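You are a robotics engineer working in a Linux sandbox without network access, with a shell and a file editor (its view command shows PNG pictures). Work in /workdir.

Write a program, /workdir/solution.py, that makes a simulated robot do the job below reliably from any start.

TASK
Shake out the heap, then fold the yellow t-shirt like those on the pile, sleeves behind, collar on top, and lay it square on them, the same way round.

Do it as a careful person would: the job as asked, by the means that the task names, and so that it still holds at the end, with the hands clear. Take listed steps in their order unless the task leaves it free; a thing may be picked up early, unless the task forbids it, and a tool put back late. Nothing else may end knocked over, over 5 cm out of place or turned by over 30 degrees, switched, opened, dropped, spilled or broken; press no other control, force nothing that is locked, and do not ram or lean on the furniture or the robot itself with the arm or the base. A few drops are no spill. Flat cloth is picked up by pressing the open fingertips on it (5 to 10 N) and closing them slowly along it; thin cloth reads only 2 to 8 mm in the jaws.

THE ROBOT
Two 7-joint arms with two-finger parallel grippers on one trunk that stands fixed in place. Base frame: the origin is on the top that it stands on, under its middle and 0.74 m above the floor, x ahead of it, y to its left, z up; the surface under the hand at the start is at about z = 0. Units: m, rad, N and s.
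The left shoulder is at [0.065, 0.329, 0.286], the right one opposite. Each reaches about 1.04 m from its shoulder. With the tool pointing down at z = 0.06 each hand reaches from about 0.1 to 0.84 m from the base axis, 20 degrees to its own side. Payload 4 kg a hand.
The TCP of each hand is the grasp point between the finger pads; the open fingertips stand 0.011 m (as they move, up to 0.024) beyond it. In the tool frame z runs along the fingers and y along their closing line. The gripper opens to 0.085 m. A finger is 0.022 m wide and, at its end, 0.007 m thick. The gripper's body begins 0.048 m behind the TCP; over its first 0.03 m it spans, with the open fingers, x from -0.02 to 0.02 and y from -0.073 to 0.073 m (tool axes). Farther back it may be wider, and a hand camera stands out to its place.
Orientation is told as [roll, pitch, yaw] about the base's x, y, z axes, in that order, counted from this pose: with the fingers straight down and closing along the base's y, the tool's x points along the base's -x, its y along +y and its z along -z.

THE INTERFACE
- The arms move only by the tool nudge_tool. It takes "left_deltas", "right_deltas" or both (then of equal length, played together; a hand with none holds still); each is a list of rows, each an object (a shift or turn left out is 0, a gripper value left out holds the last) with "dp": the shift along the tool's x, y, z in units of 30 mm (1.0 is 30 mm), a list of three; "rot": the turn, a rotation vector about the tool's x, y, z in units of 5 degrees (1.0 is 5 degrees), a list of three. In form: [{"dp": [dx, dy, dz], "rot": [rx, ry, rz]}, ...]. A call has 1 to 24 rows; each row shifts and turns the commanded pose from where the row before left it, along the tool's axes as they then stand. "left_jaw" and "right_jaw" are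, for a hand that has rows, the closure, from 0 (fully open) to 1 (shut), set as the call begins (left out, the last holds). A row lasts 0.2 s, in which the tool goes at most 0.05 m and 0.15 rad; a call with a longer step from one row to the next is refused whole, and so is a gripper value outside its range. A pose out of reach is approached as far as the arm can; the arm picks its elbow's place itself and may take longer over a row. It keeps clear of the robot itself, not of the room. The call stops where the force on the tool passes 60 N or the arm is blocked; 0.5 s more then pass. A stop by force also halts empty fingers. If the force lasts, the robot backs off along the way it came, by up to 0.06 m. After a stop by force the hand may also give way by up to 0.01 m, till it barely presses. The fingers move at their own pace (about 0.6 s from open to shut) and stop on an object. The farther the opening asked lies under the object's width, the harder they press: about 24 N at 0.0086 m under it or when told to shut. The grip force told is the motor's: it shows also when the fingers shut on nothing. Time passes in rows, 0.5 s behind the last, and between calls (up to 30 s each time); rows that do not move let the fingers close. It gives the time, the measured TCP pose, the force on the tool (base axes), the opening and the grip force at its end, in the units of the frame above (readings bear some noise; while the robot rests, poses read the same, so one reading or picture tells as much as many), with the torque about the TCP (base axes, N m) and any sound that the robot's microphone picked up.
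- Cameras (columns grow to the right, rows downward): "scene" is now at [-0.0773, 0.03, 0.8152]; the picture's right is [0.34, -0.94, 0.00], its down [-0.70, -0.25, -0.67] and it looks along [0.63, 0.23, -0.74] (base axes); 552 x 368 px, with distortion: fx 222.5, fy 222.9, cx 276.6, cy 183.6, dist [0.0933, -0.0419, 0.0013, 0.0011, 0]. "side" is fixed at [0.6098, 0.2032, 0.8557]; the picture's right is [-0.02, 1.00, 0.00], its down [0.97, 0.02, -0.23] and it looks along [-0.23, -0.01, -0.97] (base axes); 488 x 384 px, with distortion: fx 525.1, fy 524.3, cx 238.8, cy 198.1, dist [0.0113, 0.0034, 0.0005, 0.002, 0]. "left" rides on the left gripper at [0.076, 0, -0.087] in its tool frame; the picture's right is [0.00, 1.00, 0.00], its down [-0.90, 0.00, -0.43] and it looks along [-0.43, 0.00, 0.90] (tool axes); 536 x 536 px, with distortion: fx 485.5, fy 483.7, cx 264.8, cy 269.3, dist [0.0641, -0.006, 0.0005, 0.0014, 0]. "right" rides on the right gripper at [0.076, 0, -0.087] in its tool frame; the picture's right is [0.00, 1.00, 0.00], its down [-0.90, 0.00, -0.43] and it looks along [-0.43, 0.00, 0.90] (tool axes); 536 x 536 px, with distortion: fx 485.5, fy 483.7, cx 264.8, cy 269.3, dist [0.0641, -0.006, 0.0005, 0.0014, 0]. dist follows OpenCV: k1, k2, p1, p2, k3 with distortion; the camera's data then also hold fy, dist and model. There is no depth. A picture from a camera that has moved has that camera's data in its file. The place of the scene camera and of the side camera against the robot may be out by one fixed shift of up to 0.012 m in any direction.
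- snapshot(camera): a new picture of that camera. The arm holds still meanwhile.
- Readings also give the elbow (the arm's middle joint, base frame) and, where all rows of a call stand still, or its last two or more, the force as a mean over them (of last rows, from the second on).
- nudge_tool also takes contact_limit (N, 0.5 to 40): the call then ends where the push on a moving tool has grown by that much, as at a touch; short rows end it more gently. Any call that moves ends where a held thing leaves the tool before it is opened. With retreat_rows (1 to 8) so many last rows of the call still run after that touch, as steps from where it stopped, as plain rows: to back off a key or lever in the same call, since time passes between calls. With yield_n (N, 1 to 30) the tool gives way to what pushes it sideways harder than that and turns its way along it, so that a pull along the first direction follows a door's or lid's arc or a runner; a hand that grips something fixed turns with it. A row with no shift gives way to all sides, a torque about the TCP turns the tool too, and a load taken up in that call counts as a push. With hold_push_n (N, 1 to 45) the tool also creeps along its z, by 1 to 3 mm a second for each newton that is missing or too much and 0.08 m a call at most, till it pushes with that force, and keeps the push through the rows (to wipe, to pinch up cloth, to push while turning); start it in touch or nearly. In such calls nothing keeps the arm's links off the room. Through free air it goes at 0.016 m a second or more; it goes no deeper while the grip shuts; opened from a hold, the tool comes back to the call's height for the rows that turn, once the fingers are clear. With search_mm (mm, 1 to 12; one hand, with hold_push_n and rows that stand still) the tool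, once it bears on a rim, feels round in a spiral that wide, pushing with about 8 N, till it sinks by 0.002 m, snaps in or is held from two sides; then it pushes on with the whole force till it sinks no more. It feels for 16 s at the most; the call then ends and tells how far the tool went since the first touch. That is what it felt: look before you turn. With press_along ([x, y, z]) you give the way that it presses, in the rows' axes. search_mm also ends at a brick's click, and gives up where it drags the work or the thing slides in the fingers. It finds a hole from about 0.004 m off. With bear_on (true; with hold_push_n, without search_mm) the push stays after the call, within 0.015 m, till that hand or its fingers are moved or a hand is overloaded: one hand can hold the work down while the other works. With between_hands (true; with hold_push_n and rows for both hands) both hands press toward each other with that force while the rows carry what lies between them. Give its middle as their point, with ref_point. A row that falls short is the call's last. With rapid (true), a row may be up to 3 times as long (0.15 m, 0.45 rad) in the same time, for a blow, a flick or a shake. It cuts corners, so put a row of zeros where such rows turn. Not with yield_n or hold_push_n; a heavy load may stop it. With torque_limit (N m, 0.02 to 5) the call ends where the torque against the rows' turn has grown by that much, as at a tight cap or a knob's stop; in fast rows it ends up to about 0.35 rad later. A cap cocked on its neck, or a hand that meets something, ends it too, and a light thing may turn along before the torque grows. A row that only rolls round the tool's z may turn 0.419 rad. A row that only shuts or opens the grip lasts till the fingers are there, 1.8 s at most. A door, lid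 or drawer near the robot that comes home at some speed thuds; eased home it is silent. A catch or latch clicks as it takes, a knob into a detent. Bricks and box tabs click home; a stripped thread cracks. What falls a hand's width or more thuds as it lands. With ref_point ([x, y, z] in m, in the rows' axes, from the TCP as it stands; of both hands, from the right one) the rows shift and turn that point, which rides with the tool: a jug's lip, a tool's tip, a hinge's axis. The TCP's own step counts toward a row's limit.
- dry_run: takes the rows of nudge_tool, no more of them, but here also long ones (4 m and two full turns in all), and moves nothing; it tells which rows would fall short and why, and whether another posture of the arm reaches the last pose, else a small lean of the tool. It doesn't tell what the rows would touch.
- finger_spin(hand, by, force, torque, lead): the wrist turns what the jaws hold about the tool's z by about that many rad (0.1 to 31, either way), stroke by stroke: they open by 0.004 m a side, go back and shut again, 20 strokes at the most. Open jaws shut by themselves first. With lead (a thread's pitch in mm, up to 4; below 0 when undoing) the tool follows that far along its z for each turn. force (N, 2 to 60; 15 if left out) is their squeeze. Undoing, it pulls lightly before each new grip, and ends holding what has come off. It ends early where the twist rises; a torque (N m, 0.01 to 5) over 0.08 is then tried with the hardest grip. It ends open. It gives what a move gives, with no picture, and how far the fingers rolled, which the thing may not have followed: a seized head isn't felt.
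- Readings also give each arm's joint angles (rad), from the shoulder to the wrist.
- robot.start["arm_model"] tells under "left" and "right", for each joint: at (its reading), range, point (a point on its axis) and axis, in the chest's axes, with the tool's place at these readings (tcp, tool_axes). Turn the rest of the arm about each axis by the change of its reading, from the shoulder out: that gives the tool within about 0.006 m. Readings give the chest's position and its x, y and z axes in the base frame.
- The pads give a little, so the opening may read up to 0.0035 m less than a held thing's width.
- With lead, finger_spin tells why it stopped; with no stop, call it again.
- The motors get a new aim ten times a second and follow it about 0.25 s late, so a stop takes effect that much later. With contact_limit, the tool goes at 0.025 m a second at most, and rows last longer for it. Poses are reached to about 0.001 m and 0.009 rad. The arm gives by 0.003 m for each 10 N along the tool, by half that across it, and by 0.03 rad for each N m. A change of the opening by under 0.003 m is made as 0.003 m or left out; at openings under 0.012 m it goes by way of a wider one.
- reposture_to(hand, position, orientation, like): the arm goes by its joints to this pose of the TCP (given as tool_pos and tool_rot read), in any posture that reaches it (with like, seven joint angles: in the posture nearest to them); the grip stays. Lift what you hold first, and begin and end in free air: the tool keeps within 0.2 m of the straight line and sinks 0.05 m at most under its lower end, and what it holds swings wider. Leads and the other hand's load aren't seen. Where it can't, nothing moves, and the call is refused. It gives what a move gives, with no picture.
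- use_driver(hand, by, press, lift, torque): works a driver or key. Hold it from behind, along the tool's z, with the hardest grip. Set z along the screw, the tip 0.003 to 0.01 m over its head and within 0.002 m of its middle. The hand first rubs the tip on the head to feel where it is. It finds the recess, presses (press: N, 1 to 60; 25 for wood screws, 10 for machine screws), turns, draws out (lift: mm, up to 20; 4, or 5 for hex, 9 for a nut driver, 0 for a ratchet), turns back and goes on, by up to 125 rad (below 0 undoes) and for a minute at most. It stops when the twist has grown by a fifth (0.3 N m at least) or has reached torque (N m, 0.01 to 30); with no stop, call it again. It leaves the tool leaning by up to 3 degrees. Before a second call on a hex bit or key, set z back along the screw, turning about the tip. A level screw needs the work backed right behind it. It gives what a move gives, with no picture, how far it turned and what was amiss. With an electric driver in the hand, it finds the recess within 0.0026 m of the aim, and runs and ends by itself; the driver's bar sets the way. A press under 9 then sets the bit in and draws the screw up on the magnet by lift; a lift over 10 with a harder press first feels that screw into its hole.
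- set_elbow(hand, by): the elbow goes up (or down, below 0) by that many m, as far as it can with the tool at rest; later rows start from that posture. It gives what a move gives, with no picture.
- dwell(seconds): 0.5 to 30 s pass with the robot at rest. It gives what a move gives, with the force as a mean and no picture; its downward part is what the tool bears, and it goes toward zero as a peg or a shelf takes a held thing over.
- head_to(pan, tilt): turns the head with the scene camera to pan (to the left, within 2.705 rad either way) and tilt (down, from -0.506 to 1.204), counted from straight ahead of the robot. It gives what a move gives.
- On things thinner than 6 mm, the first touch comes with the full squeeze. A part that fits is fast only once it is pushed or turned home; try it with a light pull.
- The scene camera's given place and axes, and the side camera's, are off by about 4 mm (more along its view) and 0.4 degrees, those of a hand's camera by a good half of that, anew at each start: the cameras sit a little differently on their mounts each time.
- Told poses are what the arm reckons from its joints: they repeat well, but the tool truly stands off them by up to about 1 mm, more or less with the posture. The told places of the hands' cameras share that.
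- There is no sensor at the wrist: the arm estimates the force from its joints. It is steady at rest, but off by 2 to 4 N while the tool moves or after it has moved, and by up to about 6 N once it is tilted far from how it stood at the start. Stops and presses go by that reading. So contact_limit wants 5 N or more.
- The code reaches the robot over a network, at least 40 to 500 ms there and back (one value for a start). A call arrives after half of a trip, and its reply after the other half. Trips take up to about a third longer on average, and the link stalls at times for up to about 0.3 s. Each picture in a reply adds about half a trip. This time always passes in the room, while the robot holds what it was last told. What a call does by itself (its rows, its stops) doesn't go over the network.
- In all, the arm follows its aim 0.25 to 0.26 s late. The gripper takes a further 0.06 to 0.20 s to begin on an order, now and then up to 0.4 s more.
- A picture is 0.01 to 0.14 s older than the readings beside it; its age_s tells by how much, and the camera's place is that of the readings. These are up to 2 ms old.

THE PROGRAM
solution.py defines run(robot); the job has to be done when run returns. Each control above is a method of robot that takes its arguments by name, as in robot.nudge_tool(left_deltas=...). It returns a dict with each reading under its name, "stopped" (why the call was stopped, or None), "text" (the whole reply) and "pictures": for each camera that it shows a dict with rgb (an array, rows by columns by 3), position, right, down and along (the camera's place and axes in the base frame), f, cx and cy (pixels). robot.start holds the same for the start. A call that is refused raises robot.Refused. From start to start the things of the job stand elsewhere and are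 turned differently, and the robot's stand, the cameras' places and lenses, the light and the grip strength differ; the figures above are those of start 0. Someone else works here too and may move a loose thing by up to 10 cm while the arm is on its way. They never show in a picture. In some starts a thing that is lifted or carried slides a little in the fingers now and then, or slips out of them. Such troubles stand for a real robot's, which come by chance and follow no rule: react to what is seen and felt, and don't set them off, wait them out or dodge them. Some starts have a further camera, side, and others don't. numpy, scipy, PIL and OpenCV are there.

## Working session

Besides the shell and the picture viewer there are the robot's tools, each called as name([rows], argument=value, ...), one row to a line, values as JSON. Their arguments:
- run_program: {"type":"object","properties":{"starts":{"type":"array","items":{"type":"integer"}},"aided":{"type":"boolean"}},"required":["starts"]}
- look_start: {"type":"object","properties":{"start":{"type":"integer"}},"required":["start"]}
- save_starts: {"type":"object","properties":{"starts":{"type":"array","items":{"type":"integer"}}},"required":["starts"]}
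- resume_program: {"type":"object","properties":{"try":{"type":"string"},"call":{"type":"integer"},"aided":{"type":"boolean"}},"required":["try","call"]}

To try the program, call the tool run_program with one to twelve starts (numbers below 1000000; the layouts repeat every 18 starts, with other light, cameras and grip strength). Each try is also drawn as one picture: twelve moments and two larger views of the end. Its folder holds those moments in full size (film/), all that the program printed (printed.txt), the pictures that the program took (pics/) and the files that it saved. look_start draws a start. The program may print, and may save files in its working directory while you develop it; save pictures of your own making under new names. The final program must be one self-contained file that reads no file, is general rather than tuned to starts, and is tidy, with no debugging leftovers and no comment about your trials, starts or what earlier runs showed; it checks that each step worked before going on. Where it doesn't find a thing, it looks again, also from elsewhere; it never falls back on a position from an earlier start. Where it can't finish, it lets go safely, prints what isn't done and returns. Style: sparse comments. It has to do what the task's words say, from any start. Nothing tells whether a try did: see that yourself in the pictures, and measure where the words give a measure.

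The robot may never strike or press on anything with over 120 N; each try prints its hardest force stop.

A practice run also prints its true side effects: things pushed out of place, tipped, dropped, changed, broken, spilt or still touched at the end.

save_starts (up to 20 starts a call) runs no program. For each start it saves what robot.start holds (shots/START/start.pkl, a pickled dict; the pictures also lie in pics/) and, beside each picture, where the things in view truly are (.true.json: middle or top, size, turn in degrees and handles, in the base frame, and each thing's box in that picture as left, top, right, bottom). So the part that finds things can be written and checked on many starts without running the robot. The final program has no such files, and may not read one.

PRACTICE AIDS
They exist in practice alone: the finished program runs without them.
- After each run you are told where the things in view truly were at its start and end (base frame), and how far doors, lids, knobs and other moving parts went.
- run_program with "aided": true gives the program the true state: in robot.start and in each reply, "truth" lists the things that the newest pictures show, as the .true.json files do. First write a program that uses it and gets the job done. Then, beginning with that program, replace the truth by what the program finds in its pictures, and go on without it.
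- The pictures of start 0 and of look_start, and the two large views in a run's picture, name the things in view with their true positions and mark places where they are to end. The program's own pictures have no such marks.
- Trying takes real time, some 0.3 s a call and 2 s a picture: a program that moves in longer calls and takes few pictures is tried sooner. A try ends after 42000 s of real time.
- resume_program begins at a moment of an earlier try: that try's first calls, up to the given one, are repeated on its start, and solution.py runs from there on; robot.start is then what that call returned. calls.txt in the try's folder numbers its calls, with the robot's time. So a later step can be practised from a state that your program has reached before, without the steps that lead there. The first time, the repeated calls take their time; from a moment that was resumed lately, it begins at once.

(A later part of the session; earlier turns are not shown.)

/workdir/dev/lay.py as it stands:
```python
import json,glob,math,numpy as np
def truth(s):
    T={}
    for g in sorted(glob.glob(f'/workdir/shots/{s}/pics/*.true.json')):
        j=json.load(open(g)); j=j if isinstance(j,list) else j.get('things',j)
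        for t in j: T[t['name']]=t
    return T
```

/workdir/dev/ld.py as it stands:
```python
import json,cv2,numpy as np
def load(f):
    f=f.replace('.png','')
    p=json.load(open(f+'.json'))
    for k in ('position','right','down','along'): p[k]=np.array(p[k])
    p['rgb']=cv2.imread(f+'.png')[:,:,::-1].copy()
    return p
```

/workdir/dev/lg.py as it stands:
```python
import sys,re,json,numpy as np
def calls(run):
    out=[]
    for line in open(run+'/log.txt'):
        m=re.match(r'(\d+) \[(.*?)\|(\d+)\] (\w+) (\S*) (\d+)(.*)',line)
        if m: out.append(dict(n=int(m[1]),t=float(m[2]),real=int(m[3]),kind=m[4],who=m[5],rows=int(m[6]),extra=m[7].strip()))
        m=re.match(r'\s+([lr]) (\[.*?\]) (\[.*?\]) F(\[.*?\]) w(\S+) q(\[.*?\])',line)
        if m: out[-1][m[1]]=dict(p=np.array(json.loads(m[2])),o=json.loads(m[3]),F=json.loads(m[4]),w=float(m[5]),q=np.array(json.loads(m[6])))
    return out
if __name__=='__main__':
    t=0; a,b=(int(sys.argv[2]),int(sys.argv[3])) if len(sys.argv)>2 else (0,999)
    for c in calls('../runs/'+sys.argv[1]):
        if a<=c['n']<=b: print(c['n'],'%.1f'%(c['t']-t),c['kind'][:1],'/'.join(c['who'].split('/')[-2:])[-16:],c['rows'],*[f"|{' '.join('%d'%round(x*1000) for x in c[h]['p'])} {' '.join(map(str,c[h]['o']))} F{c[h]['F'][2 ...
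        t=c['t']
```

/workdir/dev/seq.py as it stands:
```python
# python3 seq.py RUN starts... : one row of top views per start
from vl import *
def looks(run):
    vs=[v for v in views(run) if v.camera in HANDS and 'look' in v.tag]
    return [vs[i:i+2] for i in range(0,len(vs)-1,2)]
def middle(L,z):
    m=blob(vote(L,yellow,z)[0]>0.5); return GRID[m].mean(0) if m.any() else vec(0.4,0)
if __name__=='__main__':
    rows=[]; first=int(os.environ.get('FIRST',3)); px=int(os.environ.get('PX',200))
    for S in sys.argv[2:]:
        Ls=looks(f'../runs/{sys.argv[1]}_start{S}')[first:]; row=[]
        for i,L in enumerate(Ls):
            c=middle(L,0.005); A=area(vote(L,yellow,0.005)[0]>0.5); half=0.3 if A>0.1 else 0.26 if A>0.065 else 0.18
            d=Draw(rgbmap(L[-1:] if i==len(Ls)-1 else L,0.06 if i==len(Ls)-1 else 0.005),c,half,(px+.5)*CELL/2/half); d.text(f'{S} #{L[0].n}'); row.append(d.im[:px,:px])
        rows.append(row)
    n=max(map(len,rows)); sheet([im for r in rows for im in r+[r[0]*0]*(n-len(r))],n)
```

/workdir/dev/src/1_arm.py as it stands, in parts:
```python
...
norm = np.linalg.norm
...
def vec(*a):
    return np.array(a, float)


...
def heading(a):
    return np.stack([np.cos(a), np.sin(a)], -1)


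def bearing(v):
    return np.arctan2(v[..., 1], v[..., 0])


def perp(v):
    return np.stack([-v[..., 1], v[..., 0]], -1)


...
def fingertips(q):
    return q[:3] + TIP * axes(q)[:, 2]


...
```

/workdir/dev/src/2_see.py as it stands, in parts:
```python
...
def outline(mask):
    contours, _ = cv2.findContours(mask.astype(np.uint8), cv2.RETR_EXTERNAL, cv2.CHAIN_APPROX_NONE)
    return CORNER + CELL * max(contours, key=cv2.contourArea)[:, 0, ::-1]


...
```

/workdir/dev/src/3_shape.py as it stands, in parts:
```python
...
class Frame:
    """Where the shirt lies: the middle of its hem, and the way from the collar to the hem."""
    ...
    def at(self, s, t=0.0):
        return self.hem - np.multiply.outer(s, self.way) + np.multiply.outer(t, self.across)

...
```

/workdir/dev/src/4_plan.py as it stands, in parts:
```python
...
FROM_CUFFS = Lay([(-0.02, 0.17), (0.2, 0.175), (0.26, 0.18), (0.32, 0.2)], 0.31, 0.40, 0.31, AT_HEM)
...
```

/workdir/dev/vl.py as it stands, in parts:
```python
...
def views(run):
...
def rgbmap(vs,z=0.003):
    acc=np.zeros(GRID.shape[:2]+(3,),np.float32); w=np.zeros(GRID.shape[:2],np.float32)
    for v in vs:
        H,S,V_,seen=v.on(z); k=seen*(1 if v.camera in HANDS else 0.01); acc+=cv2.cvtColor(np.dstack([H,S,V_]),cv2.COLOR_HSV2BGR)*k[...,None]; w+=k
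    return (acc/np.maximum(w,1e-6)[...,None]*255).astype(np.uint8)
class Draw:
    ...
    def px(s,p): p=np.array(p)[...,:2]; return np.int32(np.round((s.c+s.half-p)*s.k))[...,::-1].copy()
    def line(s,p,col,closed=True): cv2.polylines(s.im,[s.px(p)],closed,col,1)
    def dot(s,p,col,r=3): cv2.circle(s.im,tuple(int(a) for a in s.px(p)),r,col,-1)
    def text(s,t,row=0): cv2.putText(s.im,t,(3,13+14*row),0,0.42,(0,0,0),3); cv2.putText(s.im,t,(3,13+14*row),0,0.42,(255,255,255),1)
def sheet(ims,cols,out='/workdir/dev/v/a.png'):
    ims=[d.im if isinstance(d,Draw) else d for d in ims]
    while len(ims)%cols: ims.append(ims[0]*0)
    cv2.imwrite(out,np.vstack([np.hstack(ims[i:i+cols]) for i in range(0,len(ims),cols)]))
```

```bash
cd /workdir/dev; python3 lg.py 013_start287 8 24 | cut -c1-200; python3 - <<'E'
from seq import *
run='../runs/013_start287'; vs=views(run); Ls=looks(run); d=Draw(rgbmap(Ls[2]),(0.42,-0.1),0.35,1.4)
for l in open(run+'/log.txt'):
    m=re.match(r'(\d+) ',l)
    if m: n=int(m[1])
    g=re.match(r'\s+([lr]) (\[.*?\]) (\[.*?\])',l)
    if g and 15<=n<=22: q=np.r_[json.loads(g[2]),np.radians(json.loads(g[3]))]; d.dot(fingertips(q),(0,0,255)); cv2.putText(d.im,str(n),tuple(int(a) for a in d.px(fingertips(q))),0,0.4,(255,255,255))
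f=Frame(vec(0.61,-0.09),heading(math.radians(-20))); d.line(f.at(*FROM_CUFFS.outline.T),(0,0,255))
e=Draw(rgbmap(Ls[0]),(0.42,-0.1),0.35,1.4); e.line(f.at(*FROM_CUFFS.outline.T),(0,0,255)); sheet([e,d],2)
E
```

```text
8 6.2 n pinch/travel 4 |474 10 156 218 3 -4 F-2 w35.7 q1.1 0.7 0.7 1.6 -0.6 1.0 -0.9 |610 -163 157 -142 -3 4 F-0 w34.7 q0.1 0.8 -0.4 1.2 0.2 1.2 0.2 
9 1.9 s nch/raise_elbows 0 |474 10 156 218 3 -4 F-1 w35.7 q0.9 0.6 0.4 1.6 -0.3 1.0 -1.0 |610 -163 157 -142 -3 4 F-0 w34.7 q0.1 0.8 -0.4 1.2 0.2 1.2 0.2 left hand out of reach, approached as far as th
12 3.8 n pinch/pinch 5 |474 11 28 218 3 -4 F1 w35.7 q0.8 0.8 0.3 1.7 -0.4 0.7 -0.9 |609 -163 29 -142 -3 3 F0 w34.7 q0.1 1.0 -0.3 1.3 0.3 0.9 0.2 
13 2.7 n pinch/pinch 5 |486 -4 26 218 3 -4 F6 w35.7 q0.9 0.8 0.3 1.6 -0.4 0.7 -1.0 |602 -150 23 -142 -2 3 F5 w35.4 q0.1 1.0 -0.3 1.3 0.3 0.9 0.2 
14 6.6 n pinch/pinch 4 |487 -6 28 218 3 -4 F7 w6.1 q0.9 0.8 0.3 1.6 -0.4 0.7 -1.0 |600 -147 24 -142 -3 4 F7 w2.4 q0.1 1.0 -0.3 1.3 0.3 0.9 0.2 
15 3.7 n lay/lay 9 |492 4 377 218 0 -7 F-2 w3.1 q0.8 0.5 0.4 1.0 -0.3 1.6 -1.1 |601 -139 377 -142 7 0 F0 w2.4 q0.2 0.6 -0.3 0.8 0.2 1.6 0.2 
16 5.6 n lay/lay 4 |425 86 376 218 0 0 F-1 w3.1 q0.9 0.3 0.5 1.3 -0.1 1.6 -1.1 |668 -228 377 -142 7 7 F-1 w2.4 q0.0 0.7 -0.3 0.6 0.1 1.7 0.4 
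17 3.1 n lay/lay 10 |548 145 376 160 0 0 F-3 w3.1 q0.5 0.5 0.3 0.9 -0.1 1.7 0.1 |409 -228 376 -200 0 0 F-0 w2.4 q0.1 0.1 -0.2 1.5 0.0 1.5 -0.7 
18 2.9 n lay/lay 6 |548 144 377 160 0 0 F-3 w3.1 q0.5 0.5 0.3 0.9 -0.1 1.7 0.1 |412 -229 377 -200 -7 0 F3 w2.4 q0.1 0.2 -0.2 1.4 0.0 1.6 -0.7 
19 5.2 n lay/lay 17 |382 209 31 160 13 -10 F4 w3.1 q0.0 0.6 -0.3 2.5 -0.4 -0.2 0.5 |240 -164 29 -200 20 -17 F1 w2.4 q1.6 0.7 0.5 2.5 0.6 0.2 -2.2 
20 6.2 n lay/let_go 7 |345 224 92 160 6 -10 F-2 w29.9 q-0.7 1.1 -1.6 2.4 -1.8 -1.1 1.8 |199 -150 96 -200 20 -17 F1 w30.3 q1.7 0.4 0.3 2.4 0.5 0.6 -2.2 
21 4.5 n look/travel 6 |496 65 467 140 13 -26 F-3 w85.3 q-0.4 0.8 -2.0 1.2 -2.2 -1.6 2.6 |493 -134 469 -147 15 24 F0 w85.3 q2.3 -0.4 1.6 1.4 0.2 1.3 -0.1 
22 11.1 r unwind/reposture 0 |498 65 470 141 13 -26 F-3 w85.3 q0.1 0.2 -0.3 1.2 -0.3 1.3 0.3 |493 -134 468 -147 15 24 F0 w85.3 q2.3 -0.4 1.6 1.4 0.2 1.3 -0.1 
23 6.7 r unwind/reposture 0 |498 65 470 141 13 -26 F-3 w85.3 q0.1 0.2 -0.3 1.2 -0.3 1.3 0.3 |495 -136 471 -147 14 24 F-2 w85.3 q0.1 0.1 -0.1 1.3 -0.3 1.4 0.4 
```

View /workdir/dev/v/a.png

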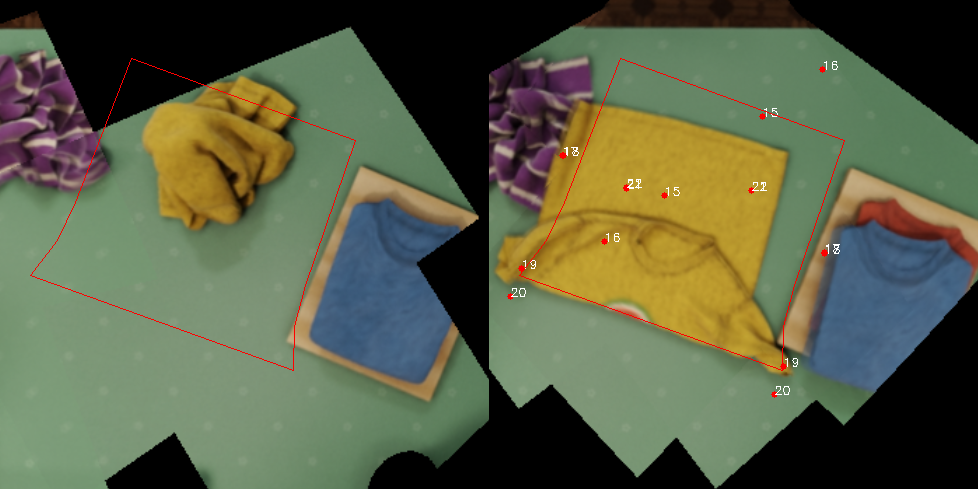

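```bash
cd /workdir/dev; cat > rot.py <<'E'
from vl import *
for R in sys.argv[1:]:
  for run in sorted(glob.glob(f'../runs/{R}_start*')):
    log=open(run+'/log.txt').read(); m=re.search(r'# packet \[(.*?)\] (\S+) size.*beyond \[',log)
    if not m: continue
    head=log[:m.start()]; P=re.findall(r'# pile \[(.*?)\] (\S+)',head)[-1]; K=re.findall(r'# packet \[(.*?)\] (\S+)',head)[-1]; F=re.findall(r'# frame \[(.*?)\] (\S+)',head)[-1]
    def hands(pat):
        g=re.findall(pat+r'.*\n\s+l (\[.*?\]) (\[.*?\]).* w(\S+) .*\n\s+r (\[.*?\]) (\[.*?\]).* w(\S+) ',head)[-1]
        return [fingertips(np.r_[json.loads(g[i]),np.radians(json.loads(g[i+1]))]) for i in (0,3)],float(g[2])*1e3,float(g[5])*1e3
    (a,b),wl,wr=hands('carry_packet/pinch/pinch 4'); (c,d),wl2,wr2=hands(r'nudge \S*lay_packet \d+')
    ang=lambda v:math.degrees(bearing(v[:2]))-90
    pw=float(P[1]); u=heading(math.radians(pw)); lat=(vec(*map(float,m[1].split()))-vec(*map(float,P[0].split())))@perp(u)
    print(run[-3:],'final %+5.1f lat %+3.0f | turn %4.0f packet-strip %+5.1f grips-packet %+5.1f laid %+5.1f span %3.0f w %.1f>%.1f %.1f>%.1f'%(float(m[2])-pw,lat*1e3,pw-float(K[1]),float(K[1])-float(F[1]),ang(a-b)-float(K[1]),ang(c-d)-pw,norm(a-b)*1e3,wl,wl2,wr,wr2))
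E
python3 rot.py 011 012 013; grep -c . /dev/null; python3 - <<'E'
from seq import *
ims=[]
for run in sorted(glob.glob('../runs/01[23]_start*')):
    log=open(run+'/log.txt').read().split('\n'); n=0; st=0; Ls=None
    for l in log:
        m=re.match(r'(\d+) ',l)
        if m: n=int(m[1])
        if l.startswith('# lay span 0.12'): st=1
        if l.startswith('# missed'): st=0
        if st and l.startswith('# cloth'):
            Ls=Ls or looks(run); L=[L for L in Ls if L[0].n<=n][-1]; d=Draw(rgbmap(L),middle(L,0.005),0.28,0.86); d.text(f'{run[-3:]} #{L[0].n}'); ims.append(d.im[:240,:240]); st=0
sheet(ims,6)
E
```

```text
236 final  +4.6 lat -17 | turn  -42 packet-strip  +0.6 grips-packet  -4.3 laid  -3.7 span 133 w 8.0>7.2 7.2>6.4
238 final  +0.5 lat +24 | turn   53 packet-strip  -1.7 grips-packet  +8.0 laid  +8.1 span 129 w 8.0>7.7 8.3>6.5
241 final  -6.0 lat +18 | turn   37 packet-strip  -2.3 grips-packet  +8.1 laid  +8.0 span 110 w 8.4>7.6 6.8>5.2
242 final  +4.5 lat  +4 | turn   92 packet-strip  +1.4 grips-packet  +3.0 laid  +2.3 span 129 w 9.1>7.6 8.7>7.6
244 final  +0.6 lat  -5 | turn   50 packet-strip  -8.6 grips-packet  -2.1 laid  -1.6 span 109 w 7.2>4.9 7.2>6.4
247 final  -0.3 lat  -1 | turn   52 packet-strip  +2.0 grips-packet  +0.1 laid  -0.0 span 132 w 8.4>7.3 10.1>8.4
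249 final  -2.3 lat  +8 | turn   49 packet-strip  -0.9 grips-packet  +2.1 laid  +1.9 span 126 w 8.0>7.1 7.6>6.4
250 final  -0.9 lat  +3 | turn   56 packet-strip  -3.2 grips-packet  +2.3 laid  +0.9 span 131 w 8.8>8.0 8.8>8.0
251 final  -0.3 lat  +1 | turn    1 packet-strip  +0.3 grips-packet  +1.1 laid  +1.6 span 128 w 9.2>7.9 8.4>7.6
252 final  +1.4 lat  +4 | turn   49 packet-strip  +1.7 grips-packet  -0.6 laid  +0.2 span 125 w 7.6>6.4 8.4>8.0
253 final  -4.9 lat  -1 | turn   50 packet-strip  -2.0 grips-packet  -1.5 laid  +0.5 span 122 w 9.0>7.7 8.0>6.7
254 final  -2.6 lat  +9 | turn  -45 packet-strip  +1.2 grips-packet  +0.1 laid  -1.2 span 125 w 9.2>7.5 8.2>7.5
255 final  +0.9 lat  +0 | turn   21 packet-strip  +2.8 grips-packet  -1.0 laid  -1.0 span 121 w 7.6>6.9 8.9>7.6
258 final  +0.5 lat  -1 | turn   43 packet-strip  -5.1 grips-packet  -1.7 laid  -0.8 span 117 w 8.0>6.8 8.7>7.6
259 final  +3.7 lat  -3 | turn   34 packet-strip  -2.5 grips-packet  -0.7 laid  +0.6 span 131 w 7.2>6.0 8.4>8.0
260 final  +4.8 lat  -4 | turn   94 packet-strip  +0.5 grips-packet  -1.8 laid  +0.0 span 125 w 7.1>6.7 7.1>5.3
261 final  +0.0 lat  -3 | turn   20 packet-strip  -0.8 grips-packet  -0.6 laid  -0.1 span 128 w 7.7>6.0 8.4>7.2
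262 final  -1.7 lat  -1 | turn   41 packet-strip  -0.9 grips-packet  -0.3 laid  -1.7 span 119 w 8.0>7.6 7.1>6.3
263 final  -4.6 lat  -0 | turn   22 packet-strip  -2.0 grips-packet  -0.7 laid  -1.2 span 114 w 7.2>6.7 7.9>7.6
266 final  +2.0 lat  -2 | turn   27 packet-strip  -1.7 grips-packet  -1.7 laid  +0.2 span 124 w 7.1>6.9 8.5>7.1
270 final  +1.8 lat  -3 | turn   44 packet-strip  +1.2 grips-packet  -0.2 laid  -1.1 span 136 w 9.1>7.7 9.1>8.4
273 final  +4.9 lat  -4 | turn   33 packet-strip  -0.9 grips-packet  -0.6 laid  +0.8 span 114 w 8.0>7.2 8.4>8.0
274 final  +7.7 lat -10 | turn   56 packet-strip  -0.3 grips-packet  -1.7 laid  +0.3 span 105 w 3.9>3.6 8.3>7.5
278 final  -0.3 lat -13 | turn   47 packet-strip  +1.8 grips-packet  +0.9 laid  -0.4 span 105 w 7.1>5.3 8.7>7.1
282 final  +8.3 lat  -7 | turn   12 packet-strip  -0.9 grips-packet  -2.1 laid  +1.8 span 132 w 7.6>6.8 8.4>8.4
283 final  +2.6 lat  +0 | turn   62 packet-strip  -0.3 grips-packet  -0.8 laid  +0.4 span 115 w 8.4>7.1 8.4>7.1
284 final  -0.2 lat  +2 | turn   19 packet-strip  +3.1 grips-packet  -1.8 laid  -0.4 span 126 w 8.1>7.2 10.4>8.8
286 final  +2.0 lat +16 | turn    9 packet-strip  -1.8 grips-packet  -0.8 laid  -0.4 span 111 w 6.5>4.7 8.1>6.5
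287 final  +7.4 lat -13 | turn   -9 packet-strip  +4.9 grips-packet  -1.6 laid  +0.5 span 123 w 7.1>5.4 8.2>7.1
288 final  +2.3 lat  +2 | turn   48 packet-strip  +0.2 grips-packet  -1.0 laid  -0.8 span 135 w 8.8>7.6 9.6>8.4
300 final  +0.0 lat  -1 | turn   12 packet-strip  -0.2 grips-packet  -0.7 laid  +0.2 span 128 w 6.7>6.1 8.0>7.0
302 final  -3.4 lat  -3 | turn   25 packet-strip  +2.5 grips-packet  -1.2 laid  -0.2 span 124 w 6.5>6.5 9.1>8.7
0
```

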